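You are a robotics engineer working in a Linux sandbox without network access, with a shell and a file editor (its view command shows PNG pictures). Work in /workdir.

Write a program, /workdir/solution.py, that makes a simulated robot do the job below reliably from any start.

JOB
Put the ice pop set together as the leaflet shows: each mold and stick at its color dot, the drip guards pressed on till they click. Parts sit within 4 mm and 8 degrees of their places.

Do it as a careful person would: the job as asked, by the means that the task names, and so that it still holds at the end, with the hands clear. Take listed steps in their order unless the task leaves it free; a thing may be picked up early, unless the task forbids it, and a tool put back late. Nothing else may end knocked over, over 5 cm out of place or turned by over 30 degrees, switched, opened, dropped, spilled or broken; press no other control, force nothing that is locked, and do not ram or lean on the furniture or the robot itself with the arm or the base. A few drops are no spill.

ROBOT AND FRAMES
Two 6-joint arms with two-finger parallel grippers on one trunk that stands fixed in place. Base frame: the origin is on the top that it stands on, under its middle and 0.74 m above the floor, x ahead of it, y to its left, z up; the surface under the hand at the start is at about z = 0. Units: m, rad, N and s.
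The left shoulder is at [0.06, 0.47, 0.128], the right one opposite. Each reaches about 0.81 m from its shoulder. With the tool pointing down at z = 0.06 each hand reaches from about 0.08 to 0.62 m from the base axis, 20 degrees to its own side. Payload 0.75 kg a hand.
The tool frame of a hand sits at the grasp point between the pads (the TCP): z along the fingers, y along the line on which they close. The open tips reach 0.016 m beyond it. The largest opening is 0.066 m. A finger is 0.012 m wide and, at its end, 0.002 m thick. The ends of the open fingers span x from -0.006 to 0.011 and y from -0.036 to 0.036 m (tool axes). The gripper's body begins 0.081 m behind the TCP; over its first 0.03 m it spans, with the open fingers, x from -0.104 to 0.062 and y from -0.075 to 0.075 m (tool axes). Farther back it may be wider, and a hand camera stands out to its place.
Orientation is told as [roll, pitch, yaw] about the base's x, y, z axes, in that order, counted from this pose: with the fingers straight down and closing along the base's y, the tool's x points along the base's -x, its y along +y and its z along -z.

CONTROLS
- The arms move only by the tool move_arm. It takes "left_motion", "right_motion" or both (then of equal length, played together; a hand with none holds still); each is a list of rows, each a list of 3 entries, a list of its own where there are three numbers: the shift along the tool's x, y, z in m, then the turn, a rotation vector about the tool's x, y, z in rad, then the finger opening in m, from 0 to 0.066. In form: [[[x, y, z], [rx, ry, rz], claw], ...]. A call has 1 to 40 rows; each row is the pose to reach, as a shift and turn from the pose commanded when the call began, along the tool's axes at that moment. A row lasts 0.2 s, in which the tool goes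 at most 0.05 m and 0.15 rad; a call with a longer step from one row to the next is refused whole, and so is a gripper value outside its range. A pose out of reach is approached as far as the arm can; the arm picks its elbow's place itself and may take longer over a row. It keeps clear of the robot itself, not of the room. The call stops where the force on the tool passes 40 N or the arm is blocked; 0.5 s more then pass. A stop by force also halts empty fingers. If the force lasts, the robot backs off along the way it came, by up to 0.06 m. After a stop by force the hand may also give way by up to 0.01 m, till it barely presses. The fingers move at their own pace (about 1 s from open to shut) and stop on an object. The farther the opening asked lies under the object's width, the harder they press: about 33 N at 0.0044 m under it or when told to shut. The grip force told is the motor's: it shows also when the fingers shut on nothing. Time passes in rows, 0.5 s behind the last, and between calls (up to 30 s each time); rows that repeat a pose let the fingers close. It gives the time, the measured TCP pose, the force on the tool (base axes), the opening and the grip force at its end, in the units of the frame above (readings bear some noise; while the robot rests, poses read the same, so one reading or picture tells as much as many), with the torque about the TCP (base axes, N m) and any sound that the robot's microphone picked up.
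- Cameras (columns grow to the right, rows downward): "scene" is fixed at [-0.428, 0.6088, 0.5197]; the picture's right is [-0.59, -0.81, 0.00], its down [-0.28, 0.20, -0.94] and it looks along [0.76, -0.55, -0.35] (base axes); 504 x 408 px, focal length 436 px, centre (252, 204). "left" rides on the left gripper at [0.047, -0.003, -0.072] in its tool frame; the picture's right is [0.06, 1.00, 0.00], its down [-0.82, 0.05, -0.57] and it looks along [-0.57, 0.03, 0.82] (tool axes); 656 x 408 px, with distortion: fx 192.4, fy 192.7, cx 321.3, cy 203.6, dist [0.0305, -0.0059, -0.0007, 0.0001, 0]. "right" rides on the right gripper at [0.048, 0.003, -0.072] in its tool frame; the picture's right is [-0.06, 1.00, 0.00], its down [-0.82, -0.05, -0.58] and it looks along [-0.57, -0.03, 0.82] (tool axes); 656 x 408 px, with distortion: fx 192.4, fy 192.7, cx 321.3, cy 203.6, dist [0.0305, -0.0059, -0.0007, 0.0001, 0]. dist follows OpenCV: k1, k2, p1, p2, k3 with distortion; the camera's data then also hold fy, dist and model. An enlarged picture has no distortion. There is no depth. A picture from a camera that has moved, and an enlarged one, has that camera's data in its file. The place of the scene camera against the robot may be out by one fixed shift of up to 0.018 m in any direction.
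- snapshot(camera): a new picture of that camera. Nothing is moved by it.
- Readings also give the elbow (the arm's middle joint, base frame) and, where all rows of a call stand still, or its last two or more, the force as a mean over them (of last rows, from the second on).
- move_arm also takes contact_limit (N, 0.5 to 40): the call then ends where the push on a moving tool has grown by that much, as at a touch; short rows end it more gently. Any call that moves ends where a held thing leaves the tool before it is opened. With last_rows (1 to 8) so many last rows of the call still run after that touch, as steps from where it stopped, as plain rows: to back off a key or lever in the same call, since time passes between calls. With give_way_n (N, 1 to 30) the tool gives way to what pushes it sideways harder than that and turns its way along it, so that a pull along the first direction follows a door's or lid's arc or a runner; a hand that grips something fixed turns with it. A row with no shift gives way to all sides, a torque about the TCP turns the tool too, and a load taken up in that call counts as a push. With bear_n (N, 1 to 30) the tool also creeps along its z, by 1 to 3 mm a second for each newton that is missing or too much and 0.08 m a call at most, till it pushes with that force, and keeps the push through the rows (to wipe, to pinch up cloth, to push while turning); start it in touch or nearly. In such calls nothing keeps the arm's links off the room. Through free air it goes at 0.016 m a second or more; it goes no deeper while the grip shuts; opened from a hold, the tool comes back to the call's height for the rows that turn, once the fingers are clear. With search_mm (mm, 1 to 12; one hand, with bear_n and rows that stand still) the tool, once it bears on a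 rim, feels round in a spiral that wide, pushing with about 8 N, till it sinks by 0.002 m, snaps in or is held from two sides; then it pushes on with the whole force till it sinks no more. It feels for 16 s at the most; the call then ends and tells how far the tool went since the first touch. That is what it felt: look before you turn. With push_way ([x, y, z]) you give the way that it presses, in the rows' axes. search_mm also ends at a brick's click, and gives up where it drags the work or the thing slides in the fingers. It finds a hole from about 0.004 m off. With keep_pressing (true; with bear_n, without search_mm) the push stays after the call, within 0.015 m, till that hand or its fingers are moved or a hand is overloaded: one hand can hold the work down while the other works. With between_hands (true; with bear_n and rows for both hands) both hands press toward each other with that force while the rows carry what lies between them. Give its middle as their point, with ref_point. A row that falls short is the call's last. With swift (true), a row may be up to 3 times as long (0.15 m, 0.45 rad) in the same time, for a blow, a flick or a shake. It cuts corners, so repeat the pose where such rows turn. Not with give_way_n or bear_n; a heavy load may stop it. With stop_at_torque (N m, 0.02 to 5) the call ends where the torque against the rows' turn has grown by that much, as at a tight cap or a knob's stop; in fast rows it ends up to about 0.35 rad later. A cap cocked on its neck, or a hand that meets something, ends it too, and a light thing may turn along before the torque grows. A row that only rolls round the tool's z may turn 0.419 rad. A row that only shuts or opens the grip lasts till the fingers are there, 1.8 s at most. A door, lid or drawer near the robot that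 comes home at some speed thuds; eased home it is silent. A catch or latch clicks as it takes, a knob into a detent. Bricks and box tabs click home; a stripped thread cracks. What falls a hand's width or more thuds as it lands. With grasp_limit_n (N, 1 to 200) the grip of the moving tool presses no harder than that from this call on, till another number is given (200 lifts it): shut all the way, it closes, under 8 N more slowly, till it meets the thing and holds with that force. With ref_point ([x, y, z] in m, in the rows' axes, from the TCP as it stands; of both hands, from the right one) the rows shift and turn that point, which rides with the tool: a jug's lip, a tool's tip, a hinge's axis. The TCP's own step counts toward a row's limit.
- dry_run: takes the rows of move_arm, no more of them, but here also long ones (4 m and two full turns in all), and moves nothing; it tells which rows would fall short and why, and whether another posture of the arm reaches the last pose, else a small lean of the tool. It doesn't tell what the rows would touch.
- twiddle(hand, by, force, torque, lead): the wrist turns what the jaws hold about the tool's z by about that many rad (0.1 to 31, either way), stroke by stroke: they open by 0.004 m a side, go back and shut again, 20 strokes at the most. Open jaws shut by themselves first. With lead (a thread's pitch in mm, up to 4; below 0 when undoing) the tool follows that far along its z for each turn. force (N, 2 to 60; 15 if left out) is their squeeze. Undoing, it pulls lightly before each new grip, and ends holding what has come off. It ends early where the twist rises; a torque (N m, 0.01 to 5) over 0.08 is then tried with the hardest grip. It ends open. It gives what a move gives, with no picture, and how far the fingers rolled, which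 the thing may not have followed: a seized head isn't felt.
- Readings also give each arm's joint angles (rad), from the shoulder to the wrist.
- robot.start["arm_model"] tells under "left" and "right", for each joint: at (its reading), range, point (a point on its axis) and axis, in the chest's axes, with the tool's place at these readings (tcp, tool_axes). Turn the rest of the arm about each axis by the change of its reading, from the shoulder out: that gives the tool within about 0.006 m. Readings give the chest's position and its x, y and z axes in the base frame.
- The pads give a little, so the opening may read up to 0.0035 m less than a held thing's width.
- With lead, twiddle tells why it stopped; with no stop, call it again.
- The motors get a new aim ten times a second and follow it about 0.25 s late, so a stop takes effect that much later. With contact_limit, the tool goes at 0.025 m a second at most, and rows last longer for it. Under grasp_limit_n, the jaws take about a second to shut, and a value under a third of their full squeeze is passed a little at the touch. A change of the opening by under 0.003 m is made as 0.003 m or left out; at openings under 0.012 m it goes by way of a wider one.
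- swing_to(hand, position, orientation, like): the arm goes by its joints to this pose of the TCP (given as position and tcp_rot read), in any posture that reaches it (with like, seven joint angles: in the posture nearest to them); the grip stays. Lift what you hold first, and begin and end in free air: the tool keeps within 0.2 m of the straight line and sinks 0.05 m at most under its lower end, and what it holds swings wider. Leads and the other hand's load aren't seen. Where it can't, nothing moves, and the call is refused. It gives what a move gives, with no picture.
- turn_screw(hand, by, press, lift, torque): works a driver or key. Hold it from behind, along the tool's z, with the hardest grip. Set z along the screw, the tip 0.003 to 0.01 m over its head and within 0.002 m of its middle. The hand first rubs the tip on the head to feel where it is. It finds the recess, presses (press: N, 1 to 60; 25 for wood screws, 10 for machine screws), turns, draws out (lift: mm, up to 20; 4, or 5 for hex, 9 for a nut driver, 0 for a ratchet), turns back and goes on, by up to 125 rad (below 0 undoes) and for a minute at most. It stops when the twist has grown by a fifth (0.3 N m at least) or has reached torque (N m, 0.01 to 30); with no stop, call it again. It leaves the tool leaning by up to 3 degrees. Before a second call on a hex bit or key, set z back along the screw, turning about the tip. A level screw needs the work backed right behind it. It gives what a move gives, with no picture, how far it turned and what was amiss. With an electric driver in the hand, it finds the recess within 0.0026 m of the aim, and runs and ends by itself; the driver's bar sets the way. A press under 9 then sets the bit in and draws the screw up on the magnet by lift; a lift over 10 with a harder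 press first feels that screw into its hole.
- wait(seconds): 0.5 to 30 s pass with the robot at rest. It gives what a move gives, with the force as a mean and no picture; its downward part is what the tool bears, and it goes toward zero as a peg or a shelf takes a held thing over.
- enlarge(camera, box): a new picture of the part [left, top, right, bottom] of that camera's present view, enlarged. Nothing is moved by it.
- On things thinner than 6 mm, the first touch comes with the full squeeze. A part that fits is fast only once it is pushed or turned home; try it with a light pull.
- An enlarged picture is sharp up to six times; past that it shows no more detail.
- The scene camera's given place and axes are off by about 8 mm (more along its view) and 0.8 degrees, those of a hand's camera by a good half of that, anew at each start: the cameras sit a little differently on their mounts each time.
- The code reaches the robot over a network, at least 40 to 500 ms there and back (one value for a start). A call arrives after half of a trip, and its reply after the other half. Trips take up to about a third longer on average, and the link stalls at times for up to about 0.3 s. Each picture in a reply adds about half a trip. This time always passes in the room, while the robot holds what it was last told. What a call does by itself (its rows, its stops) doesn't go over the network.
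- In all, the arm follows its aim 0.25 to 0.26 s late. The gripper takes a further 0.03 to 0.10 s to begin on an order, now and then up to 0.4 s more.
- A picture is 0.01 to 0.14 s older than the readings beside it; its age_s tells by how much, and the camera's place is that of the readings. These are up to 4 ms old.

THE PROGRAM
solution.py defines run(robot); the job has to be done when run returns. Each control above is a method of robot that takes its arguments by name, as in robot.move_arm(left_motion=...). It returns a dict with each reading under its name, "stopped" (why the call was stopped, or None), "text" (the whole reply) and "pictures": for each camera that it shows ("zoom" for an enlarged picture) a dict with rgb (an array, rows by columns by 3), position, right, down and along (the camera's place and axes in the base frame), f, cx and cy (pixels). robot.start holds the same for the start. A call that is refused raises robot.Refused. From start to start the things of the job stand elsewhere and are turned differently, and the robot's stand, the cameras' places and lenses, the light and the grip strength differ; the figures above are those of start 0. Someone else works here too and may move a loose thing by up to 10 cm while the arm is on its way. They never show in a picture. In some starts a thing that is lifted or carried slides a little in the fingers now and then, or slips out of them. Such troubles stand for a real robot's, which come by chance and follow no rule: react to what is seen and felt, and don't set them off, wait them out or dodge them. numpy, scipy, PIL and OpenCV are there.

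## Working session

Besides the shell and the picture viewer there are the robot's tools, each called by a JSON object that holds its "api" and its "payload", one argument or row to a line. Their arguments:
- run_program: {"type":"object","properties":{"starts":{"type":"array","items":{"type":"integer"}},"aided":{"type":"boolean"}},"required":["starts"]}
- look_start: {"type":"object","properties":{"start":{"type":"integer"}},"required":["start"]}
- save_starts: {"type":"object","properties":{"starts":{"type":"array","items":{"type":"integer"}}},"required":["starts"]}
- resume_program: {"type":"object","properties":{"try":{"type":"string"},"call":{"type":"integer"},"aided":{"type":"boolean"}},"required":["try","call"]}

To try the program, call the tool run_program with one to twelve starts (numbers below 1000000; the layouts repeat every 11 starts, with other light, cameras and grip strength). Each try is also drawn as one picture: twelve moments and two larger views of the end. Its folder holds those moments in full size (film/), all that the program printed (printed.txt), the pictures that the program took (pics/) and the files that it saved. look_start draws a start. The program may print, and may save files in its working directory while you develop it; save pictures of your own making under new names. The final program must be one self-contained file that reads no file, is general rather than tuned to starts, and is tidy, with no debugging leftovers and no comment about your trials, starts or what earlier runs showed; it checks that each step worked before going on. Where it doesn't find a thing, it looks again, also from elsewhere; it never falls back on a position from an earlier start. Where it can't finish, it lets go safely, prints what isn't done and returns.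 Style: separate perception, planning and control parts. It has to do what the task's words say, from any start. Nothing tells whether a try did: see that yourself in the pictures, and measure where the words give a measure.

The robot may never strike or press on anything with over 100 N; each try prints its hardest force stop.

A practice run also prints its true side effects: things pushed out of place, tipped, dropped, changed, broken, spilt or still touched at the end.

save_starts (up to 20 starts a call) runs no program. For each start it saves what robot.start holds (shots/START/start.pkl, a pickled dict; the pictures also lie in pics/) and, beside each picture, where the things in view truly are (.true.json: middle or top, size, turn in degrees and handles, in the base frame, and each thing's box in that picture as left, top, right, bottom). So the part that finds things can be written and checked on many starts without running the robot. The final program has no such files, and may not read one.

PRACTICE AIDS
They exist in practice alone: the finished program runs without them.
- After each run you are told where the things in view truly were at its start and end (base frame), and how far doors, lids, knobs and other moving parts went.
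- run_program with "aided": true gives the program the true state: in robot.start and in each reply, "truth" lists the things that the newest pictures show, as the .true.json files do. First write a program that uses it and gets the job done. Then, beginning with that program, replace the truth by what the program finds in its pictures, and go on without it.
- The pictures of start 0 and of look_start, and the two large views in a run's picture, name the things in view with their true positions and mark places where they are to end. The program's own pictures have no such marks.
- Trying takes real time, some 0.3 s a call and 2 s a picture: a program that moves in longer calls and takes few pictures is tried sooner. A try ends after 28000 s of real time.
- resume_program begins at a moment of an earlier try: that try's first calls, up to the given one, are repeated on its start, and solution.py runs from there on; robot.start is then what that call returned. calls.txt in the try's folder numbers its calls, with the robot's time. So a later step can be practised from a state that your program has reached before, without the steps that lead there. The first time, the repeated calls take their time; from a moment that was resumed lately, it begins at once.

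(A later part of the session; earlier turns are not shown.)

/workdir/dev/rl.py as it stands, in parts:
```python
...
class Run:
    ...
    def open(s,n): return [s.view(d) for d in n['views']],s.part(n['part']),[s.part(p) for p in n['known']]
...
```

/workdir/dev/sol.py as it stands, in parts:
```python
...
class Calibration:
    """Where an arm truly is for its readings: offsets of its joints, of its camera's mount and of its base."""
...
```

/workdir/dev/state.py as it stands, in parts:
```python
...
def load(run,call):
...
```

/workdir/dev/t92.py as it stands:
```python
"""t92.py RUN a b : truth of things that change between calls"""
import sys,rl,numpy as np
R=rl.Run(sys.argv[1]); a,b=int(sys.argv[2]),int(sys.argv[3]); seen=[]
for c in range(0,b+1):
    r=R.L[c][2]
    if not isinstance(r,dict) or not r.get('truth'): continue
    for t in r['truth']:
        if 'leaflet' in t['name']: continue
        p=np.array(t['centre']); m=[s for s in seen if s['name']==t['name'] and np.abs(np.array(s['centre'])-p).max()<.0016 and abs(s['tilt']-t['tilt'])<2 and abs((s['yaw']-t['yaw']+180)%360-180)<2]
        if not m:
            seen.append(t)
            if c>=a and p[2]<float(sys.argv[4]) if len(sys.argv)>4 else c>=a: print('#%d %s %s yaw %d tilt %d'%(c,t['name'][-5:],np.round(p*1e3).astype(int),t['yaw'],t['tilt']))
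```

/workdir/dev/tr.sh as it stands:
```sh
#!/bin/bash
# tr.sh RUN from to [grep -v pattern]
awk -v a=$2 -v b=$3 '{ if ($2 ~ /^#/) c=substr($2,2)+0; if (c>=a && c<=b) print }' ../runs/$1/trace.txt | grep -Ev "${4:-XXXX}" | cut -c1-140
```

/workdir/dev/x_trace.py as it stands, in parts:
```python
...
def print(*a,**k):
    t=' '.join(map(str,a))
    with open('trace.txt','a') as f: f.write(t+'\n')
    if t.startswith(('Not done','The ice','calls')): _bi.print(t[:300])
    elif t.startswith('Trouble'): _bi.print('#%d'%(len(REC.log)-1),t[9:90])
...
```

View /workdir/pics/a.png

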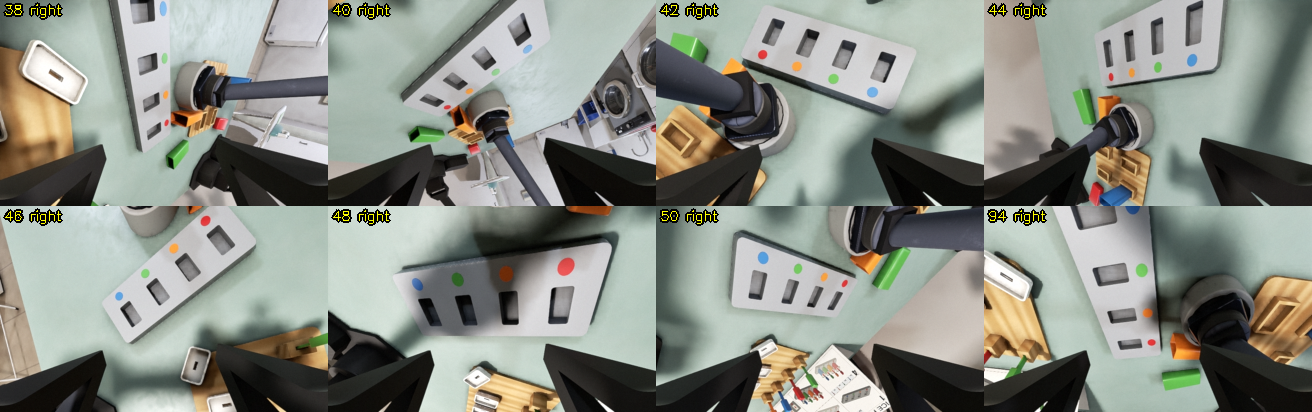

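```bash
cd /workdir/dev; cat > t99.py <<'E'
import pickle,glob,re,numpy as np,sol as S
np.set_printoptions(precision=1,suppress=True,linewidth=170)
Q=[]
for d in sorted(glob.glob('/workdir/runs/02[56]_start*')):
    N=pickle.load(open(d+'/notes.pkl','rb')); E={}
    for n in N:
        for v in n['views']: E[v['side']]=v['errors']/S.Calibration.SPREAD
    q=[];last=None
    for l in open(d+'/trace.txt'):
        m=re.match(r' *\d+ #(\d+) +stand q([\d.]+).* n(\d+)',l)
        if m: q.append((int(m.group(1)),float(m.group(2))))
    q=[b for a,b in q if a>q[0][0]]
    print(d[14:],' '.join('%s max %.1f norm %.1f'%(h[0],np.abs(e).max(),np.linalg.norm(e)) for h,e in E.items()),'lowest q',sorted(q)[:3] if len(q)<20 else len(q))
N=pickle.load(open('/workdir/runs/026_start17/notes.pkl','rb'))
for n in N:
    if n['call'] in(94,145): print(n['call'],n['views'][0]['side'],n['views'][0]['errors']/S.Calibration.SPREAD)
E
python t99.py
```

```text
025_start0 r max 1.3 norm 2.6 l max 1.8 norm 3.1 lowest q 20
025_start10 r max 1.3 norm 1.9 l max 1.6 norm 3.0 lowest q 25
025_start12 l max 1.0 norm 2.2 r max 1.8 norm 2.5 lowest q [0.43, 0.43, 0.5]
025_start13 l max 1.3 norm 2.6 r max 1.7 norm 3.1 lowest q [0.95, 0.96, 0.97]
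025_start14 l max 1.2 norm 1.9 r max 1.4 norm 2.5 lowest q 24
025_start15 r max 1.6 norm 3.4 l max 1.5 norm 2.3 lowest q [0.4, 0.42, 0.65]
025_start17 r max 2.8 norm 3.8 l max 2.0 norm 2.9 lowest q 300
025_start18 l max 1.4 norm 2.2 r max 1.2 norm 2.8 lowest q [0.86, 0.88, 0.89]
025_start19 l max 1.1 norm 2.4 r max 1.8 norm 2.7 lowest q [0.43, 0.81, 0.85]
025_start6 r max 2.6 norm 3.3 l max 2.1 norm 2.8 lowest q [0.9, 0.92, 0.92]
025_start7 l max 1.4 norm 2.4 r max 1.4 norm 2.9 lowest q [0.24, 0.34, 0.77]
025_start9 r max 1.4 norm 2.9 l max 1.5 norm 2.1 lowest q [0.93, 0.95, 0.95]
026_start10 r max 1.3 norm 1.9 l max 1.6 norm 2.9 lowest q [0.24, 0.34, 0.37]
026_start14 l max 1.2 norm 1.9 r max 1.4 norm 2.5 lowest q [0.73, 0.73, 0.73]
026_start17 l max 2.0 norm 3.0 r max 2.7 norm 3.8 lowest q 60
026_start21 r max 1.5 norm 2.5 l max 1.6 norm 3.2 lowest q [0.33, 0.35, 0.42]
026_start23 l max 1.0 norm 2.1 r max 1.4 norm 3.0 lowest q [0.74, 0.78, 0.79]
026_start24 r max 1.6 norm 3.2 l max 1.3 norm 3.0 lowest q [0.33, 0.41, 0.41]
026_start26 r max 1.6 norm 3.1 l max 1.5 norm 2.3 lowest q [0.46, 0.81, 0.82]
026_start27 r max 1.6 norm 3.0 l max 1.3 norm 2.9 lowest q [0.86, 0.87, 0.87]
026_start28 r max 2.6 norm 4.1 l max 1.9 norm 2.5 lowest q [0.82, 0.86, 0.87]
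026_start30 l max 1.1 norm 2.4 r max 0.8 norm 1.8 lowest q [0.62, 0.94, 0.95]
026_start33 r max 1.1 norm 2.1 l max 1.8 norm 2.8 lowest q [0.29, 0.48, 0.49]
026_start6 r max 2.6 norm 3.2 l max 2.1 norm 2.8 lowest q [0.91, 0.92, 0.92]
94 right [ 0.   0.8  1.2 -1.8 -1.   0.8  8.6  1.8  2.6 -2.5  3.5  1.9 -0.  -0.  -1.  -0.4  0.1  0. ]
145 right [ 0.   0.8  1.2 -1.8 -1.   0.8  8.6  1.8  2.6 -2.5  3.5  1.9 -0.  -0.  -1.  -0.4  0.1  0. ]
145 right [ 0.   0.8  1.2 -1.8 -1.   0.8  8.6  1.8  2.6 -2.5  3.5  1.9 -0.  -0.  -1.  -0.4  0.1  0. ]
145 left [0. 0. 0. 0. 0. 0. 0. 0. 0. 0. 0. 0. 0. 0. 0. 0. 0. 0.]
145 left [0. 0. 0. 0. 0. 0. 0. 0. 0. 0. 0. 0. 0. 0. 0. 0. 0. 0.]
```

```bash
cd /workdir/dev; cat > t100.py <<'E'
import pickle,glob,re,numpy as np,sol as S
np.set_printoptions(precision=1,suppress=True,linewidth=170)
for h in S.SIDES:
  for d in sorted(glob.glob('/workdir/runs/026_start*'),key=lambda d:int(d.split('start')[1])%11):
    N=pickle.load(open(d+'/notes.pkl','rb')); E={}
    for n in N:
        for v in n['views']: E[v['side']]=v['errors']/S.Calibration.SPREAD
    print(h[0],d[18:].ljust(8),int(d.split('start')[1])%11,E[h])
E
python t100.py; ./tr.sh 026_start17 225 400 "identify" | cut -c1-120 | head -100
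```

```text
l start33  0 [ 1.2  0.2  0.1 -1.8 -0.1  0.1  0.2 -0.1  0.6  0.8  0.3  0.2  0.3  0.1  0.2 -0.2 -1.3  0.4]
l start23  1 [-0.3  0.  -0.2  0.7  0.9  1.   0.3 -0.6  0.6 -0.2 -0.5 -0.   0.  -0.4 -0.1  1.  -0.2 -0.1]
l start24  2 [-0.9  0.   0.1  1.3 -0.6  0.7  0.4 -0.2 -1.2  0.5 -0.8 -0.3 -0.  -1.1  0.5  1.3 -0.2 -0.3]
l start14  3 [ 0.2  0.2 -0.1  0.1  0.9  0.2  1.  -0.3 -0.1  1.2 -0.  -0.1  0.1 -0.2 -0.1  0.1 -0.3  0.1]
l start26  4 [-0.  -0.2  0.  -0.3 -1.5 -0.7  0.6  0.1  1.  -0.4  0.6  0.1 -0.2  0.6  0.  -0.   0.5 -0. ]
l start27  5 [-0.9 -0.1 -0.1  1.1 -0.8 -0.8 -0.3 -0.3 -1.2 -0.8 -0.3 -0.4 -0.2 -0.8  0.3  1.3  0.3 -0.3]
l start6   6 [-0.   0.6  0.3 -0.1  0.3  0.9  0.1  0.9  0.7  0.   0.5  0.7  0.1 -0.2  0.4 -0.3 -2.1 -0. ]
l start28  6 [-0.   0.4  0.4 -0.1  0.3  1.   0.   0.6  0.2  0.7 -0.4  0.   0.1 -0.2  0.4  0.  -1.9 -0. ]
l start17  6 [-0.   0.5  0.3 -0.1  0.3  1.2  0.3  1.2  0.1  1.1 -0.2  0.2  0.1 -0.2  0.3 -0.3 -2.  -0. ]
l start30  8 [-0.7 -0.2  0.2  1.  -0.3 -1.1 -0.8 -0.1 -1.   0.6  0.3 -0.1 -0.  -0.3  0.1  0.8 -0.  -0.2]
l start21  10 [ 0.8 -0.5 -0.1 -1.6 -1.1 -0.  -0.4 -0.5 -1.  -0.5 -0.8 -0.5  0.1  0.5 -0.5 -0.4  1.6  0.3]
l start10  10 [ 0.7 -0.5  0.  -1.6 -1.1 -0.4 -0.5  0.   1.3  0.1 -0.1 -0.1  0.1  0.7  0.2 -0.5  1.1  0.2]
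r start33  0 [ 0.5  0.1 -0.1 -1.   0.3 -0.7 -0.8  0.3 -0.5 -0.3  0.1 -0.1 -0.3 -0.1  0.2 -1.1 -0.4  0.2]
r start23  1 [ 0.5 -0.5 -0.2 -0.5 -0.   0.9  0.1 -0.5 -1.  -0.8 -1.2 -0.5 -0.   0.4  0.3 -1.1  1.4  0.2]
r start24  2 [ 0.7  0.2  0.1 -1.2 -0.4  1.6  1.1 -1.1  0.8 -0.3 -0.   0.4  0.   1.1 -0.  -0.5 -0.6  0.2]
r start14  3 [ 0.6 -0.4  0.2 -0.4 -0.4  1.4  0.3  0.7 -0.8  0.6 -0.6 -0.  -0.1  0.2  0.5 -0.8  0.7  0.2]
r start26  4 [-1.5  0.  -0.1  1.6 -0.2  0.8 -0.6 -0.3  1.1 -0.9 -0.8 -0.2  0.2 -0.6  0.6  0.1  0.1 -0.4]
r start27  5 [-0.  -0.5 -0.1 -0.3  0.5 -1.6 -0.7 -0.8  0.8  0.8  0.3 -0.2  0.2  0.8 -0.3 -0.2  1.4 -0. ]
r start6   6 [ 0.5  0.2  0.1 -0.6  0.3  2.6  0.4 -0.5  0.3  0.4 -0.3  0.6 -0.1  0.2  0.2 -0.6 -1.   0.2]
r start28  6 [ 0.6  0.1  0.1 -0.6  0.3  2.6  1.1  0.2 -2.1 -0.8 -0.9  0.1 -0.1  0.2  0.3 -0.8 -1.2  0.2]
r start17  6 [ 0.6 -0.   0.2 -0.6  0.2  2.7  0.2 -0.5  0.2  1.7 -0.9  0.2 -0.1  0.2  0.3 -1.  -1.1  0.2]
r start30  8 [ 0.4 -0.1 -0.2 -0.4 -0.2 -0.8  0.2 -0.3  0.6  0.6  0.7  0.2  0.   0.3 -0.  -0.3  0.6  0.1]
r start21  10 [-0.5  0.3  0.4  0.2 -0.2 -0.6 -0.4 -0.5  1.2 -0.5  0.5  0.2 -0.1 -0.5  0.3 -0.1 -1.5 -0.2]
r start10  10 [-0.3  0.2  0.4  0.2 -0.2 -0.5 -0.2  0.1  0.5 -0.1  0.5  0.2 -0.1 -0.7  0.4 -0.2 -1.3 -0.1]
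 675 #225   refit green mold q0.79 f0.90 a0.67 c1.00 n126 d -1.2 0.2 1.1 deg -0.4 -0.7 1.1 
 692 #233   in hand q0.92 f0.97 a0.71 c1.00 n128 d 1.7 -0.5 -1.7 deg -0.5 1.0 0.1 
 692 #233   refit stand q0.80 f0.90 a0.17 c1.00 n44 d 0.8 -0.4 -0.2 deg 0.0 0.0 0.1 
 702 #239   in hand q0.93 f0.97 a0.72 c1.00 n129 d 0.0 0.0 0.1 deg -0.0 0.4 0.2 
 702 #239   refit stand q0.86 f0.87 a0.15 c1.00 n78 d 0.4 -0.4 -0.2 deg -0.0 -0.0 -0.1 
Trouble: the part does not go in.
 710 #244   in hand q0.94 f0.97 a0.71 c1.00 n132 d 0.2 -0.0 0.1 deg -0.0 0.3 -0.2 
 710 #244   refit stand q0.80 f0.90 a0.17 c1.00 n42 d 0.0 0.6 -0.2 deg -0.0 0.0 0.1 
 721 #251   in hand q0.93 f0.97 a0.73 c1.00 n128 d -0.2 0.0 0.0 deg -0.0 0.0 -0.0 
 721 #251   refit stand q0.86 f0.87 a0.15 c1.00 n77 d 0.3 -0.4 -0.3 deg -0.0 -0.1 -0.1 
 726 #254   in hand q0.92 f0.90 a0.65 c0.98 n101 d 0.3 -0.0 -1.9 deg -0.0 0.0 -0.0 
 730 #257   refit stand q0.91 f0.85 a0.30 c1.00 n123 d 0.9 0.6 -0.4 deg -0.2 -0.0 -0.0 
 730 #257   refit green mold q0.74 f0.92 a0.68 c1.00 n118 d -0.2 -0.6 -0.0 deg 0.0 -0.1 -0.6 
 730 #257 plan blue mold slot 3 left w50 grasp-tilt 42 cost 2.5  
 739 #259   refit blue mold q0.74 f0.92 a0.68 c1.00 n115 d 0.5 -0.4 0.4 deg -0.7 -1.2 0.5 
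 759 #267   in hand q0.89 f0.93 a0.68 c1.00 n133 d -1.5 0.0 10.8 deg 0.2 1.4 -0.1 
 759 #267   refit stand q0.84 f0.93 a0.26 c1.00 n47 d -0.2 -0.5 -0.2 deg 0.0 0.1 0.0 
 763 #270   in hand q0.93 f0.95 a0.68 c1.00 n144 d 0.5 0.0 -0.2 deg -0.2 1.0 0.2 
 763 #270   refit stand q0.85 f0.93 a0.26 c1.00 n52 d -0.3 -0.0 -0.4 deg 0.0 0.2 0.1 
 774 #277   in hand q0.88 f0.80 a0.46 c0.99 n102 d 0.1 0.0 0.1 deg 0.1 -0.0 0.0 
 774 #277   refit stand q0.58 f0.75 a0.00 c1.00 n0 d 0.0 0.0 0.0 deg 0.0 0.0 0.0 
 779 #280   in hand q0.85 f0.49 a0.20 c0.97 n78 d -0.1 0.1 -0.0 deg 0.1 -0.0 0.0 
 784 #283   refit stand q0.83 f0.75 a0.00 c1.00 n14 d -0.0 -0.1 -0.3 deg 0.0 0.1 0.4 
 784 #283   refit blue mold q0.79 f0.96 a0.53 c1.00 n78 d -0.8 -0.3 0.6 deg -0.0 -0.0 0.1 
 784 #283 plan orange mold slot 1 right w28 grasp-tilt 42 cost 8.8  (2.7s)
 798 #286   refit orange mold q0.63 f0.85 a0.59 c1.00 n81 d -0.8 3.2 1.3 deg -0.2 -0.5 -3.2 
 817 #294   in hand q0.80 f0.99 a0.73 c1.00 n111 d 0.0 -3.5 4.3 deg 0.2 0.5 0.2 
 817 #294   refit stand q0.89 f0.91 a0.38 c1.00 n136 d 0.2 0.8 0.1 deg -0.1 0.1 -0.2 
 828 #300   in hand q0.82 f0.99 a0.73 c1.00 n114 d 0.2 -0.0 0.1 deg 0.1 -0.2 0.3 
 828 #300   refit stand q0.91 f0.89 a0.42 c1.00 n196 d -0.0 -0.0 0.6 deg 0.1 -0.1 0.2 
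 833 #303   in hand q0.83 f0.99 a0.70 c1.00 n92 d 0.1 1.3 1.0 deg -0.0 -0.7 -0.3 
 837 #306   refit stand q0.90 f0.89 a0.47 c1.00 n293 d -0.2 0.0 0.8 deg 0.0 -0.1 -0.1 
 837 #306   refit orange mold q0.69 f0.95 a0.71 c1.00 n89 d 0.4 -1.5 0.2 deg -0.1 -0.0 0.2 
 837 #306 plan red mold slot 0 left w50 grasp-tilt 90 cost 22.8 via 75 215 12 
 850 #309   refit red mold q0.82 f0.92 a0.69 c1.00 n126 d -2.1 -0.2 0.5 deg 0.4 -0.8 -3.0 
 867 #317   in hand q0.88 f0.99 a0.65 c1.00 n163 d 1.9 0.2 -0.5 deg 0.2 -0.0 0.3 
 878 #324   in hand q0.89 f0.99 a0.65 c0.99 n165 d 0.1 -0.0 0.0 deg -0.0 0.0 0.2 
 881 #326   in hand q0.89 f0.99 a0.65 c1.00 n165 d 0.1 -0.0 -0.0 deg -0.0 0.0 0.1 
 886 #329   refit red mold q0.82 f0.99 a0.74 c1.00 n125 d -0.5 -0.1 0.4 deg -0.0 0.1 -0.5 
 886 #329 plan red mold slot 0 left w50 grasp-tilt 65 cost 3.0  
 894 #331   refit red mold q0.85 f0.99 a0.74 c1.00 n99 d 0.2 0.3 -0.0 deg -0.1 -0.0 0.0 
 911 #339   in hand q0.97 f0.98 a0.70 c1.00 n105 d 1.5 0.1 -0.2 deg 0.1 -0.0 -0.3 
 911 #339   refit stand q0.74 f0.75 a0.00 c1.00 n13 d -0.0 0.0 -0.0 deg 0.0 0.0 0.2 
 923 #346   in hand q0.95 f0.98 a0.71 c1.00 n103 d -0.0 -0.0 -0.0 deg 0.1 -0.0 -0.3 
 923 #346   refit stand q0.89 f0.79 a0.21 c1.00 n55 d 1.4 -0.3 -0.2 deg 0.0 -0.1 0.1 
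 930 #351   in hand q0.94 f0.97 a0.69 c1.00 n102 d 0.0 -0.0 0.0 deg 0.0 -0.0 -0.2 
 930 #351   refit stand q0.87 f0.87 a0.25 c1.00 n53 d -0.0 -0.0 -0.4 deg 0.0 -0.1 0.0 
Trouble: the part does not go in.
 938 #356   in hand q0.96 f0.98 a0.71 c1.00 n104 d 0.0 0.0 0.0 deg -0.1 -0.0 -0.1 
 938 #356   refit stand q0.82 f0.84 a0.06 c1.00 n17 d -0.0 0.3 -0.0 deg 0.0 0.0 0.1 
 949 #363   in hand q0.93 f0.97 a0.69 c1.00 n101 d -0.1 -0.0 -0.0 deg -0.0 -0.0 -0.1 
 949 #363   refit stand q0.88 f0.81 a0.25 c1.00 n54 d 0.2 -0.1 -0.3 deg 0.0 -0.1 -0.1 
Trouble: the part does not go in.
 956 #368   in hand q0.96 f0.98 a0.72 c1.00 n104 d 0.2 0.0 0.0 deg 0.0 0.0 -0.1 
 956 #368   refit stand q0.84 f0.84 a0.06 c1.00 n19 d -0.0 0.0 -0.1 deg 0.0 -0.0 0.1 
 964 #373   in hand q0.95 f0.98 a0.71 c1.00 n103 d -0.0 0.0 0.0 deg 0.1 0.0 -0.2 
 964 #373   refit stand q0.90 f0.75 a0.24 c1.00 n56 d 0.3 0.3 -0.3 deg 0.0 -0.0 0.0 
Trouble: the part does not go in.
 972 #378   in hand q0.95 f0.98 a0.69 c1.00 n103 d 0.0 -0.0 0.0 deg -0.1 -0.0 -0.1 
 972 #378   refit stand q0.82 f0.84 a0.06 c1.00 n17 d 0.0 -0.2 -0.4 deg 0.0 -0.0 0.5 
 982 #384   in hand q0.95 f0.98 a0.71 c1.00 n102 d -0.0 0.0 -0.0 deg -0.0 -0.0 -0.1 
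 982 #384   refit stand q0.90 f0.88 a0.29 c1.00 n56 d -0.5 -0.0 -0.3 deg 0.0 -0.1 0.1 
Trouble: the part does not go in.
 990 #389   in hand q0.95 f0.98 a0.71 c1.00 n102 d 0.3 0.0 0.2 deg -0.0 -0.0 0.0 
 998 #394   in hand q0.95 f0.98 a0.69 c0.99 n103 d -0.1 -0.0 -0.0 deg -0.0 -0.0 0.1 
1001 #396   in hand q0.96 f0.97 a0.68 c1.00 n104 d 0.1 0.0 0.0 deg -0.0 -0.0 0.1 
1006 #399   refit red mold q0.88 f0.99 a0.73 c1.00 n100 d 1.9 0.0 -0.0 deg -0.2 0.2 -2.7 
1006 #399 plan red mold slot 0 left w28 grasp-tilt 0 cost 0.3  
```

```bash
cd /workdir/dev; cat t90.py; for a in "10 125 150" "14 100 126" "28 150 175" "28 455 485" "26 378 404" "33 178 216"; do set -- $a; echo "== $1"; ./tr.sh 026_start$1 $2 $3 "identify" | cut -c1-110; done
```

```text
"""t90.py RUN from to : per call tool pose (calibrated), force, and the held part's foot relative to base"""
import sys,rl,sol as S,numpy as np
from sol import *
def tp(t):
    return t
def show(R,a,b):
    last=None; grasp=None; base=None
    for c in range(a,b+1):
        name,k,r=R.L[c]
        ns=R.at(c)
        hs=[n for n in ns if n['kind']=='hand']
        if hs:
            n=hs[-1]; v=n['views'][0]; cal=S.Calibration(v['side'],R.mount[v['side']],S.Palette(),v['errors']); side=v['side']
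            grasp=invert(n['pose'])@cal.tool(v['joints']); shape=R.part(n['part']).shape
            rf=[x for x in ns if x['kind']=='refit']
            if rf: base=rf[-1]
            p=n['pose']
            tr=min([t for t in r['truth'] if n['part'][0] in t['name']],key=lambda t:length(np.array(t['centre'])-p[:3,3]))
            s='#%d LOOK q%.2f est c %s tilt %.1f | truth %s tilt %d yaw %d'%(c,n['q'],np.round(p[:3,3]*1e3,1),np.degrees(np.arccos(p[2,2])),np.round(np.array(tr['centre'])*1e3),tr['tilt'],tr['yaw'])
            if rf:
                bp=base['pose']; tb=min([t for t in r['truth'] if base['part'][0] in t['name']],key=lambda t:length(np.array(t['centre'])-bp[:3,3]))
                s+=' | est-true part %s base %s'%(np.round((p[:3,3]-tr['centre'])*1e3,1),np.round((bp[:3,3]-tb['centre'])*1e3,1))
                s+=' grasp y.x %.2f lean %.0f'%(abs(grasp[0,1]),np.degrees(np.arccos(-grasp[2,2])))
            print(s)
        elif isinstance(r,dict) and 'left_position' in r and grasp is not None:
            j=rl.joints_of(r,side); T=cal.tool(j); P=T@invert(grasp)
            foot=P@shift(z=-shape.half[2])
            rel=foot[:3,3]
            if base is not None:
                L=invert(base['pose'])@foot; rel=L[:3,3].copy()
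                if base['part'][0]=='stand': rel[:2]-=min([(x,SLOT_Y) for x in SLOT_X],key=lambda s:abs(s[0]-rel[0]))
                rel[2]-=R.part(base['part']).shape.half[2]
                rv=np.degrees(Rotation.from_matrix(L[:3,:3]).as_euler('xyz')); rv[2]=(rv[2]+90)%180-90
            else: rv=np.zeros(3)
            rows=len(k.get(side+'_motion',[]))
            print('#%d %s rows %d foot %s ang %s F %s open %.1f'%(c,name[:4],rows,np.round(rel*1e3,1),np.round(rv,1),np.round(r[side+'_wrist_force'],0),r[side+'_opening']*1e3))
if __name__=='__main__':
    np.set_printoptions(suppress=True,linewidth=200)
    show(rl.Run(sys.argv[1]),int(sys.argv[2]),int(sys.argv[3]))
== 10
 352 #125   refit red mold q0.70 f0.88 a0.58 c1.00 n89 d 0.6 0.3 -0.8 deg 0.6 1.0 -0.2 
 369 #133   in hand q0.84 f0.97 a0.70 c0.99 n138 d -0.2 -0.0 0.4 deg -0.4 -0.7 0.0 
 369 #133   refit stand q0.85 f0.96 a0.47 c1.00 n176 d 1.1 1.2 0.4 deg 0.2 -0.1 -0.2 
 381 #140   in hand q0.78 f0.96 a0.68 c0.99 n130 d -0.0 -0.2 0.2 deg -0.1 0.2 -0.2 
 381 #140   refit stand q0.86 f0.93 a0.52 c1.00 n178 d -0.4 0.3 -0.1 deg -0.1 0.1 0.2 
Trouble: the part does not go in.
 389 #145   in hand q0.84 f0.97 a0.70 c1.00 n140 d -0.0 -0.2 -0.2 deg -0.9 -0.1 0.3 
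 389 #145   refit stand q0.90 f0.95 a0.45 c1.00 n190 d 0.3 -0.2 0.3 deg 0.1 -0.0 -0.1 
== 14
 302 #102   in hand q0.88 f0.89 a0.53 c0.93 n109 d 1.0 1.2 0.6 deg -0.3 0.2 -0.6 (2.1s)
 302 #102   refit stand q0.86 f0.94 a0.60 c1.00 n292 d -0.2 -0.2 -0.1 deg -0.2 -0.1 -0.1 
 314 #109   in hand q0.90 f0.89 a0.53 c1.00 n107 d -1.2 -1.6 3.6 deg -0.3 0.2 0.2 
 314 #109   refit stand q0.85 f0.93 a0.55 c1.00 n216 d -0.1 0.2 -0.1 deg -0.0 -0.1 0.1 
 324 #116   in hand q0.85 f0.89 a0.53 c1.00 n101 d -0.2 -0.4 0.2 deg -0.3 0.3 0.0 
 324 #116   refit stand q0.85 f0.92 a0.54 c1.00 n202 d 0.3 -0.1 -0.1 deg 0.0 -0.1 -0.0 
Trouble: the part does not go in.
 332 #121   in hand q0.93 f0.89 a0.53 c1.00 n110 d 0.5 0.9 0.2 deg 1.1 -0.6 -0.1 
 332 #121   refit stand q0.87 f0.95 a0.58 c1.00 n276 d 0.1 0.5 -0.1 deg -0.2 -0.0 -0.2 
== 28
 466 #150   refit stand q0.85 f0.97 a0.45 c1.00 n100 d 0.6 0.8 -0.6 deg -0.1 -0.0 0.1 
 466 #150   refit blue mold q0.77 f0.93 a0.70 c1.00 n119 d -0.1 1.0 0.5 deg -0.0 0.0 0.3 
 466 #150 plan orange mold slot 1 right w28 grasp-tilt 52 cost 1.6  
 480 #153   refit orange mold q0.77 f0.81 a0.60 c1.00 n99 d -0.3 -0.6 1.0 deg -2.7 0.1 1.5 
 500 #161   in hand q0.90 f0.99 a0.72 c1.00 n107 d 0.5 -1.7 -1.8 deg -0.1 -1.1 -0.1 
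 500 #161   refit stand q0.85 f0.81 a0.25 c1.00 n119 d -0.1 0.5 0.1 deg 0.1 0.1 -0.2 
 510 #166   in hand q0.91 f0.97 a0.71 c1.00 n109 d -0.0 -0.2 -0.1 deg 0.2 0.2 -0.2 
 510 #166   refit stand q0.91 f0.92 a0.34 c1.00 n250 d -0.7 -0.1 0.0 deg -0.1 -0.2 0.3 
Trouble: the part does not go in.
 519 #171   in hand q0.92 f0.98 a0.71 c1.00 n107 d 0.1 0.7 0.3 deg -0.1 -0.3 0.2 
 519 #171   refit stand q0.86 f0.83 a0.28 c1.00 n121 d -0.0 0.1 0.0 deg 0.1 0.0 -0.2 
== 28
1184 #457   in hand q0.83 f0.97 a0.54 c0.98 n44 d 0.7 -0.3 0.0 deg 0.0 -0.9 0.0 
1189 #460   refit stand q0.90 f0.82 a0.43 c1.00 n204 d 0.5 -0.2 0.1 deg 0.1 -0.0 -0.1 
1189 #460   refit blue stick q0.81 f0.96 a0.38 c1.00 n34 d -0.4 0.5 -0.4 deg -0.0 -0.1 -0.6 
1189 #460 plan orange stick slot 1 right w10 grasp-tilt 12 cost 0.5  
1194 #462   refit orange stick q0.83 f0.95 a0.72 c1.00 n49 d -0.4 2.0 0.8 deg 0.8 0.7 -0.8 
1213 #470   in hand q0.80 f0.96 a0.69 c0.97 n89 d -0.8 -0.1 -2.1 deg 1.6 1.2 -1.9 
1213 #470   refit stand q0.92 f0.93 a0.52 c1.00 n242 d -0.5 -0.6 -0.1 deg 0.1 0.1 0.0 
1213 #470   refit drip guard q0.78 f0.99 a0.49 c1.00 n171 d -0.4 -0.8 0.1 deg 0.1 -0.0 -0.3 
1222 #475   in hand q0.76 f0.94 a0.66 c0.95 n75 d -0.0 0.3 0.7 deg 0.0 -0.0 -0.5 
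1222 #475   refit stand q0.90 f0.93 a0.58 c1.00 n268 d 0.6 0.2 0.0 deg -0.0 0.2 0.1 
1222 #475   refit drip guard q0.79 f0.99 a0.48 c1.00 n165 d 0.1 0.1 -0.2 deg 0.1 -0.0 -0.3 
Trouble: the part does not go in.
1231 #480   in hand q0.81 f0.95 a0.70 c0.95 n92 d 0.2 0.1 -1.8 deg 2.8 -0.4 0.2 
1231 #480   refit stand q0.92 f0.92 a0.51 c1.00 n225 d 0.1 -0.1 0.1 deg 0.1 0.1 -0.1 
1231 #480   refit drip guard q0.74 f0.99 a0.52 c1.00 n165 d -0.0 -0.1 0.1 deg 0.1 0.0 0.2 
== 26
 875 #378   refit green stick q0.92 f0.89 a0.66 c1.00 n58 d -0.4 2.4 -1.7 deg -1.4 0.1 0.8 
 893 #386   in hand q0.92 f0.98 a0.69 c0.96 n97 d -0.3 -0.8 1.1 deg 0.2 0.1 0.1 
 893 #386   refit stand q0.88 f0.97 a0.54 c1.00 n217 d -0.0 -0.1 -0.1 deg 0.0 0.1 0.1 
 893 #386   refit drip guard q0.72 f0.99 a0.49 c1.00 n158 d 0.4 -0.7 -0.1 deg -0.2 -0.1 0.0 
 904 #393   in hand q0.93 f0.97 a0.65 c0.96 n91 d -0.1 0.0 -0.0 deg -0.0 0.1 0.2 
 904 #393   refit stand q0.92 f0.94 a0.54 c1.00 n250 d -0.1 -0.1 0.1 deg 0.1 0.2 -0.1 
 904 #393   refit drip guard q0.78 f0.97 a0.44 c1.00 n157 d -0.0 -0.1 0.2 deg -0.1 -0.0 0.1 
Trouble: the part does not go in.
 915 #399   in hand q0.90 f0.98 a0.69 c0.95 n94 d -0.0 -0.1 0.0 deg 0.0 -0.0 0.0 
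 915 #399   refit stand q0.87 f0.97 a0.52 c1.00 n216 d -0.2 0.4 0.2 deg -0.0 0.3 -0.2 
 915 #399   refit drip guard q0.71 f0.98 a0.48 c1.00 n156 d -0.0 0.1 -0.2 deg -0.2 -0.1 0.2 
== 33
 515 #179   refit red mold q0.85 f0.72 a0.40 c1.00 n104 d 0.7 -0.1 -1.1 deg -0.0 -0.0 -0.2 
 533 #187   in hand q0.88 f0.91 a0.57 c0.99 n109 d -0.8 -0.2 0.2 deg -0.4 1.6 0.0 
 533 #187   refit stand q0.93 f0.95 a0.52 c1.00 n212 d -1.4 1.1 -0.5 deg 0.0 0.1 0.1 
 547 #194   in hand q0.86 f0.93 a0.62 c1.00 n108 d -0.0 -0.1 -0.1 deg -0.2 -0.0 0.1 
 547 #194   refit stand q0.92 f0.96 a0.43 c1.00 n106 d 1.5 -0.7 0.1 deg 0.0 0.0 0.0 
Trouble: the part does not go in.
 562 #199   in hand q0.90 f0.88 a0.53 c1.00 n111 d 0.2 0.1 0.4 deg 0.4 -0.6 -0.2 
 562 #199   refit stand q0.88 f0.86 a0.38 c1.00 n235 d -0.2 -0.5 0.2 deg -0.2 -0.1 -0.2 
 574 #205   in hand q0.84 f0.88 a0.53 c1.00 n103 d -0.1 0.0 -0.1 deg -0.1 0.0 0.0 
 574 #205   refit stand q0.83 f0.90 a0.46 c1.00 n173 d -0.1 0.1 0.1 deg -0.1 -0.0 0.1 
 581 #208   in hand q0.86 f0.92 a0.48 c1.00 n94 d -0.3 0.2 -0.4 deg -0.0 0.3 0.1 
 586 #211   refit stand q0.86 f0.91 a0.51 c1.00 n203 d 0.8 0.0 0.1 deg -0.1 -0.1 0.0 
 586 #211   refit red mold q0.89 f0.81 a0.46 c1.00 n107 d -0.3 0.2 -0.1 deg -0.1 0.0 0.3 
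 586 #211 plan drip guard slot 1 right w36 grasp-tilt 0 cost 0.5  (5.8s)
 597 #213   refit drip guard q0.19 f0.03 a0.00 c1.00 n37 d -2.2 2.1 -0.1 deg -0.2 0.6 -2.4 
Trouble: the drip guard is not where it was.
```

```bash
cd /workdir/dev; for a in "10 138 152" "14 114 128" "28 164 178" "28 473 487" "26 391 406" "33 192 208"; do set -- $a; echo "== $1"; python t90.py 026_start$1 $2 $3 | sed 's/est c.*| est-true/e-t/' | cut -c1-130; done
```

```text
== 10
#140 LOOK q0.78 e-t part [ 1.9 -3.   0.4] base [ 2.2 -3.4 -0.1] grasp y.x 1.00 lean 16
#141 move rows 7 foot [1.7 2.7 0.9] ang [ 0.6 -0.3 -0.1] F [ 3. -8. 14.] open 25.5
#142 move rows 7 foot [ 0.3  4.1 15.2] ang [ 0.6 -0.4 -0.2] F [ 2. -5. -4.] open 25.5
#143 move rows 1 foot [ 0.3  4.1 15.7] ang [ 0.6 -0.4 -0.2] F [ 2. -6. -4.] open 25.5
#144 move rows 7 foot [-2.4 19.3 43.8] ang [ 0.4 -0.   0.1] F [-5. 11. -4.] open 25.5
#145 LOOK q0.84 e-t part [ 1.7 -4.3  0.2] base [ 0.9 -3.4  0.3] grasp y.x 1.00 lean 17
#146 move rows 9 foot [ 2.7 -0.1 14.1] ang [-0.1 -0.1 -0. ] F [  6. -18.   0.] open 25.5
#147 move rows 5 foot [-1.2 -0.3  7.9] ang [-0.  -0.1  0.2] F [ 2. -3.  5.] open 25.5
#148 move rows 5 foot [0.  0.8 6.3] ang [ 0.   0.3 -0.3] F [-5. 14. -2.] open 25.5
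#149 move rows 5 foot [-0.5  0.6  6. ] ang [-0.   0.2  0. ] F [  6. -12.  -1.] open 25.5
#150 move rows 5 foot [-0.7 -0.3  4.6] ang [-0.1  0.1  0.1] F [  6. -16.   1.] open 25.5
#151 move rows 5 foot [-3.2 -1.   0.9] ang [-0.3 -0.1  0.1] F [-2.  4.  4.] open 25.5
#152 LOOK q0.82 e-t part [ 2.1 -3.6  0.1] base [ 1.2 -3.6  0.1] grasp y.x 1.00 lean 17
== 14
#116 LOOK q0.85 e-t part [-0.8  1.8 -1. ] base [-1.   0.4 -0.1] grasp y.x 1.00 lean 1
#117 move rows 6 foot [-0.1  0.1 -1.1] ang [0.1 0.  0.1] F [ 10. -16.   3.] open 25.1
#118 move rows 8 foot [-0.2  0.1 19.8] ang [0.2 0.  0.4] F [-2.  2. -7.] open 25.1
#119 move rows 1 foot [-0.4  0.5 20.3] ang [0.3 0.  0.4] F [-1.  1. -7.] open 25.1
#120 move rows 7 foot [-0.  22.3 34. ] ang [-0.3  0.  -0.2] F [ 10. -17.   4.] open 25.1
#121 LOOK q0.93 e-t part [-0.2  1.2 -0.5] base [-0.9 -0.1 -0.1] grasp y.x 1.00 lean 0
#122 move rows 8 foot [ 0.5  0.3 14.1] ang [ 0.4 -0.1 -0.1] F [ 10. -19.   2.] open 25.1
#123 move rows 5 foot [ 0.6 -0.1 11.4] ang [ 0.1  0.2 -0.1] F [ 1. -1.  4.] open 25.1
#124 move rows 5 foot [-0.8 -0.8  6.8] ang [ 0.  -0.1  0. ] F [ 0. -2.  5.] open 25.1
#125 move rows 5 foot [-0.5 -0.4  5.3] ang [ 0.  -0.1 -0. ] F [ 0. -1.  4.] open 25.1
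#126 move rows 5 foot [-0.8 -0.   3.3] ang [ 0.1  0.2 -0. ] F [  6. -11.  -0.] open 25.1
#127 move rows 5 foot [-0.  -0.4  3.2] ang [ 0.1 -0.1  0.1] F [ 3. -8. -1.] open 25.1
#128 LOOK q0.86 e-t part [-1.3  1.4 -0.4] base [-1.1  0.2 -0.2] grasp y.x 1.00 lean 0
== 28
#166 LOOK q0.91 e-t part [-4.9 -1.1 -0.4] base [-4.6 -0.5  0. ] grasp y.x 1.00 lean 52
#167 move rows 7 foot [-3.1 -0.3  0.6] ang [-0.4  0.8 -0.6] F [-5. -7.  7.] open 25.7
#168 move rows 7 foot [-3.   0.3 12. ] ang [-0.4  0.6 -0.9] F [-1.  1. -8.] open 25.7
#169 move rows 1 foot [-3.4  0.4 12.4] ang [-0.3  0.7 -0.9] F [-1.  1. -7.] open 25.7
#170 move rows 8 foot [  0.5 -13.   51.1] ang [-0.1  0.1  0.1] F [-3. -1. -3.] open 25.7
#171 LOOK q0.92 e-t part [-5.4 -0.7 -0.1] base [-4.4 -1.5  0. ] grasp y.x 1.00 lean 52
#172 move rows 9 foot [-0.8  0.2 14.3] ang [-0.2  0.1  0.1] F [-0.  1.  4.] open 25.7
#173 move rows 5 foot [0.2 0.1 9.2] ang [-0.1 -0.2 -0.2] F [-1. -2.  2.] open 25.7
#174 move rows 5 foot [0.3 0.  7.6] ang [-0.1 -0.2 -0.1] F [ 2. -0.  3.] open 25.7
#175 move rows 5 foot [0.4 0.  5.6] ang [-0.  -0.2 -0.1] F [1. 0. 3.] open 25.7
#176 LOOK q0.91 e-t part [-4.7 -0.5  0.1] base [-4.4 -1.4  0.3] grasp y.x 1.00 lean 52
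#177 move rows 7 foot [ 0.   0.1 -5.5] ang [ 0.2  0.  -0.2] F [1. 2. 4.] open 25.7
#178 move rows 7 foot [  0.2  -0.4 -13.6] ang [ 0.1  0.2 -0. ] F [1. 0. 5.] open 25.7
== 28
#475 LOOK q0.76 e-t part [-3.8 -2.5 -1.1] base [-4.  -0.2 -0.2] grasp y.x 1.00 lean 14
#476 move rows 7 foot [ 3.4  0.1 -8.9] ang [-0.1 -0.7 -0. ] F [ 0.  7. 17.] open 9.0
#477 move rows 7 foot [ 3.2 -0.4  3.4] ang [-0.3 -0.7  0.1] F [ 1.  2. -6.] open 9.0
#478 move rows 1 foot [ 3.2 -0.2  3.9] ang [-0.2 -0.8  0.1] F [ 0.  1. -5.] open 9.0
#479 move rows 7 foot [ 0.5 -6.4 16.6] ang [ 0.  -0.1 -0.2] F [-0.  3.  1.] open 9.0
#480 LOOK q0.81 e-t part [-3.  -1.9 -2.4] base [-4.  -0.4  0.1] grasp y.x 1.00 lean 16
#481 move rows 6 foot [0.5 0.1 5.9] ang [ 0.  -0.1 -0.1] F [  0. -11.  -5.] open 9.0
#482 move rows 5 foot [-0.4 -0.   0.8] ang [-0.1  0.2  0.3] F [-0.  3.  4.] open 9.0
#483 move rows 5 foot [-0.3 -0.1 -0.3] ang [-0.1  0.   0.2] F [ 0. 13.  3.] open 9.0
#484 move rows 5 foot [ 0.9  0.3 -2.4] ang [-0.1 -0.2  0.1] F [-1.  1.  3.] open 9.0
#485 move rows 5 foot [ 0.3 -0.1 -5.2] ang [-0.1 -0.1  0. ] F [-0.  2.  4.] open 9.0
#486 LOOK q0.84 e-t part [-4.3 -2.1 -1.3] base [-4.  -0.1 -0. ] grasp y.x 1.00 lean 16
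#487 move rows 7 foot [ -0.2   0.6 -13. ] ang [ 0.2  0.1 -0.1] F [-0.  1.  4.] open 9.0
== 26
#393 LOOK q0.93 e-t part [ 6.7  1.  -1.4] base [5.4 0.1 0.2] grasp y.x 1.00 lean 12
#394 move rows 6 foot [  0.8  -0.6 -11.6] ang [-0.  -0.2  0. ] F [ 4. 13.  4.] open 8.8
#395 move rows 7 foot [  0.6  -0.1 -19.8] ang [ 0.1 -0.1 -0.1] F [ 5. 13.  3.] open 8.8
#396 move rows 10 foot [0.7 0.6 6.5] ang [ 0.2 -0.1  0. ] F [ -3. -10.  -4.] open 8.8
#397 move rows 1 foot [0.7 0.7 6.5] ang [ 0.2 -0.1  0. ] F [-4. -9. -4.] open 8.8
#398 move rows 7 foot [ 1.1  5.8 14. ] ang [ 0.1 -0.1  0.1] F [-1. -2. -3.] open 8.8
#399 LOOK q0.90 e-t part [ 6.2  0.7 -1.8] base [ 5.3 -0.1 -0.2] grasp y.x 1.00 lean 12
#400 move rows 6 foot [ 0.7 -0.5  5.8] ang [ 0.  -0.  -0.1] F [ 7. 16.  4.] open 8.8
#401 move rows 5 foot [-0.3 -0.6  4.1] ang [ 0.1  0.2 -0.1] F [ 6. 14.  5.] open 8.8
#402 move rows 5 foot [-0.2 -0.5 -0.8] ang [0.2 0.1 0.1] F [ 5. 14.  4.] open 8.8
#403 move rows 5 foot [ 1.4  0.7 -4.9] ang [ 0.2 -0.1  0.1] F [0. 2. 4.] open 8.8
#404 move rows 5 foot [ 0.8 -0.9 -4.2] ang [ 0.  -0.3  0.2] F [ -3. -13.  -6.] open 8.8
#405 move rows 5 foot [ 0.6 -1.3 -5.6] ang [ 0.  -0.1  0.1] F [ 4. 16.  4.] open 8.8
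#406 LOOK q0.90 e-t part [ 6.4  0.3 -1.8] base [ 5.2 -0.  -0.1] grasp y.x 1.00 lean 12
== 33
#194 LOOK q0.86 e-t part [-1.4 -3.7 -0.1] base [-0.5 -3.7  0.1] grasp y.x 1.00 lean 2
#195 move rows 7 foot [ 1.1 -1.9 -0.4] ang [0.3 0.1 0. ] F [ 2.  4. 17.] open 25.2
#196 move rows 7 foot [ 3.  -2.7 14.8] ang [0.7 0.3 0.3] F [ 1.  1. -6.] open 25.2
#197 move rows 1 foot [ 3.4 -2.9 15.3] ang [0.7 0.4 0.2] F [ 1.  2. -7.] open 25.2
#198 move rows 31 foot [ 1.3 19.4 36.2] ang [-0.  -0.1  0.2] F [2. 4. 1.] open 25.2
#199 LOOK q0.90 e-t part [-0.7 -3.2 -0.8] base [-0.  -3.8  0.2] grasp y.x 1.00 lean 1
#200 move rows 8 foot [-0.2  1.  13.2] ang [ 0.4 -0.2 -0.3] F [-5. -8. -1.] open 25.2
#201 move rows 5 foot [-0.7  1.1  7.9] ang [ 0.3  0.3 -0.2] F [-1. -5.  0.] open 25.2
#202 move rows 5 foot [-1.   1.2  6.7] ang [ 0.4  0.4 -0.2] F [-2. -3.  2.] open 25.2
#203 move rows 5 foot [-0.1 -1.1  4. ] ang [ 0.2  0.  -0.2] F [1. 0. 2.] open 25.2
#204 move rows 5 foot [0.3 0.1 3.6] ang [0.2 0.1 0.1] F [ 4.  4. -4.] open 25.2
#205 LOOK q0.84 e-t part [-0.4 -4.1 -1. ] base [-0.1 -3.9  0.1] grasp y.x 1.00 lean 1
#206 move rows 7 foot [ 0.7 -0.8 -3.7] ang [-0.2 -0.1  0.1] F [1. 2. 4.] open 25.2
#207 move rows 7 foot [  0.7  -0.7 -13.3] ang [-0.1 -0.   0.1] F [0. 1. 4.] open 25.2
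#208 LOOK q0.86 est c [ 258.1 -140.9   48.8] tilt 0.3 | truth [ 258. -137.   50.] tilt 0 yaw -73
```

```bash
cd /workdir/dev; for a in "24 222 245" "14 466 486" "14 344 352" "10 305 316" "21 90 100" "33 208 216"; do set -- $a; echo "== $1"; ./tr.sh 026_start$1 $2 $3 | cut -c1-120; python t92.py 026_start$1 $2 $3 | cut -c1-150| head -6; done
```

```text
== 24
 511 #223   in hand q0.92 f0.98 a0.57 c1.00 n92 d -0.1 -0.1 0.4 deg -0.0 -0.1 0.2 
 514 #226   refit stand q0.93 f0.98 a0.49 c1.00 n196 d 0.1 -0.1 0.3 deg -0.1 -0.0 0.0 
 514 #226   refit green mold q0.90 f0.85 a0.49 c1.00 n112 d 0.2 1.0 0.2 deg 0.2 0.1 -0.1 
 514 #226 plan drip guard slot 3 right w36 grasp-tilt 0 cost 0.6  (6.7s)
 529 #228   refit drip guard q0.91 f0.93 a0.72 c1.00 n186 d 0.3 -0.1 -0.4 deg -0.2 0.8 0.2 
Trouble: the fingers missed the drip guard.
 546 #238 identify drip guard at 291 -385 20: 305 -388 16 tilt 1 q0.95 f0.98 a0.77 c0.99 n258 views 2 (4.1s)
 546 #238 plan drip guard slot 3 right w36 grasp-tilt 0 cost 1.0  (7.1s)
 566 #241   refit drip guard q0.93 f0.49 a0.34 c1.00 n189 d 0.1 0.1 0.2 deg 0.8 0.0 -0.2 
#222  mold [238 -30  49] yaw -162 tilt 0
#229 guard [ 303 -388   17] yaw -113 tilt 0
== 14
 980 #467   in hand q0.77 f0.97 a0.66 c0.99 n81 d -0.1 0.1 0.1 deg -0.0 0.3 -0.1 
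 980 #467   refit stand q0.90 f0.86 a0.34 c1.00 n141 d -1.1 -1.2 0.2 deg 0.2 -0.0 -0.0 
 980 #467   refit drip guard q0.76 f0.99 a0.57 c1.00 n160 d -0.3 -0.5 0.0 deg -0.2 0.0 -0.4 
 988 #471   in hand q0.72 f0.70 a0.39 c0.98 n41 d 0.2 -0.3 2.2 deg 0.0 -0.4 -0.3 
 993 #474   refit stand q0.90 f0.82 a0.45 c1.00 n210 d -0.0 0.2 0.4 deg 0.2 -0.0 -0.1 
 993 #474   refit red stick q0.60 f0.81 a0.44 c1.00 n25 d -0.7 -6.3 -0.1 deg 0.0 0.1 2.0 
 993 #474 plan green stick slot 2 right w10 grasp-tilt 12 cost 0.3  
 997 #476   refit green stick q0.42 f0.35 a0.24 c1.00 n22 d -2.3 1.7 0.1 deg 0.6 1.6 -1.0 
Trouble: the green stick is not where it was.
1002 #480 identify green stick at 350 -185 64: 348 -187 64 tilt 2 q0.78 f0.76 a0.63 c0.99 n97 views 2 
1008 #482 identify green stick at 350 -185 64: 349 -186 64 tilt 1 q0.77 f0.78 a0.68 c0.98 n147 views 3 
1008 #482 plan green stick slot 2 right w10 grasp-tilt 12 cost 0.4  
1017 #484   refit green stick q0.83 f0.73 a0.54 c1.00 n51 d -0.6 0.9 -0.9 deg 0.0 0.6 1.5 
#468 stick [319  13 147] yaw 17 tilt 1
#469 stick [319  12 137] yaw 17 tilt 1
#469 guard [318  13  96] yaw 16 tilt 0
#470  mold [318  13  50] yaw 16 tilt 1
#470 stick [317  12  88] yaw 17 tilt 1
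#472 stick [318  15  85] yaw 16 tilt 0
== 14
 754 #345   in hand q0.74 f0.18 a-0.02 c1.00 n164 d -0.6 0.2 -1.3 deg -1.0 1.5 0.7 
 756 #347   in hand q0.80 f0.16 a-0.03 c1.00 n177 d 0.4 -0.5 0.9 deg 0.6 0.2 -0.6 
 760 #350   refit drip guard q0.33 f0.29 a0.20 c1.00 n43 d 2.2 -2.9 6.3 deg 1.1 -0.2 0.7 
Trouble: the drip guard is not where it was.
#344 guard [  72 -194   21] yaw 9 tilt 84
#346 guard [  72 -193   19] yaw 18 tilt 86
#348 guard [  44 -191    9] yaw -3 tilt 0
== 10
 701 #305   refit stand q0.93 f0.90 a0.44 c1.00 n263 d -0.1 -0.2 0.0 deg 0.1 0.1 -0.0 
 701 #305   refit drip guard q0.90 f0.99 a0.41 c1.00 n127 d -0.0 0.0 1.1 deg -0.0 -0.1 -0.3 
 710 #310   press right True force [-1.3  4.6 14.3] 
 712 #311 plan drip guard slot 2 right w36 grasp-tilt 0 cost 0.5  (3.5s)
 724 #313   refit drip guard q0.46 f0.03 a0.00 c1.00 n92 d -3.8 -1.4 1.3 deg 0.0 0.2 1.0 
Trouble: the drip guard is not where it was.
#312 guard [ 261 -410   17] yaw -104 tilt 0
== 21
 254 #90 identify drip guard at 248 -395 25: 244 -394 18 tilt 1 q0.91 f0.98 a0.85 c0.98 n395 views 2 (8.0s)
 262 #92 identify drip guard at 244 -331 24: 245 -331 18 tilt 0 q0.92 f0.95 a0.83 c0.98 n407 views 2 (4.0s)
 270 #94 identify drip guard at 209 -256 24: 208 -255 17 tilt 0 q0.90 f0.97 a0.83 c0.91 n366 views 2 (5.7s)
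 278 #96 identify drip guard at 207 -459 25: 199 -465 18 tilt 0 q0.97 f0.96 a0.71 c0.91 n387 views 2 (6.0s)
 278 #96 plan green mold slot 2 right w50 grasp-tilt 52 cost 2.7  
 290 #98   refit green mold q0.19 f0.03 a0.00 c1.00 n28 d -1.2 3.4 -1.9 deg -1.6 1.2 -0.4 
Trouble: the green mold is not where it was.
#97  mold [406   6  12] yaw -128 tilt 88
== 33
 581 #208   in hand q0.86 f0.92 a0.48 c1.00 n94 d -0.3 0.2 -0.4 deg -0.0 0.3 0.1 
 586 #211   refit stand q0.86 f0.91 a0.51 c1.00 n203 d 0.8 0.0 0.1 deg -0.1 -0.1 0.0 
 586 #211   refit red mold q0.89 f0.81 a0.46 c1.00 n107 d -0.3 0.2 -0.1 deg -0.1 0.0 0.3 
 586 #211 plan drip guard slot 1 right w36 grasp-tilt 0 cost 0.5  (5.8s)
 597 #213   refit drip guard q0.19 f0.03 a0.00 c1.00 n37 d -2.2 2.1 -0.1 deg -0.2 0.6 -2.4 
Trouble: the drip guard is not where it was.
#212 guard [ 240 -433   17] yaw -126 tilt 0
```

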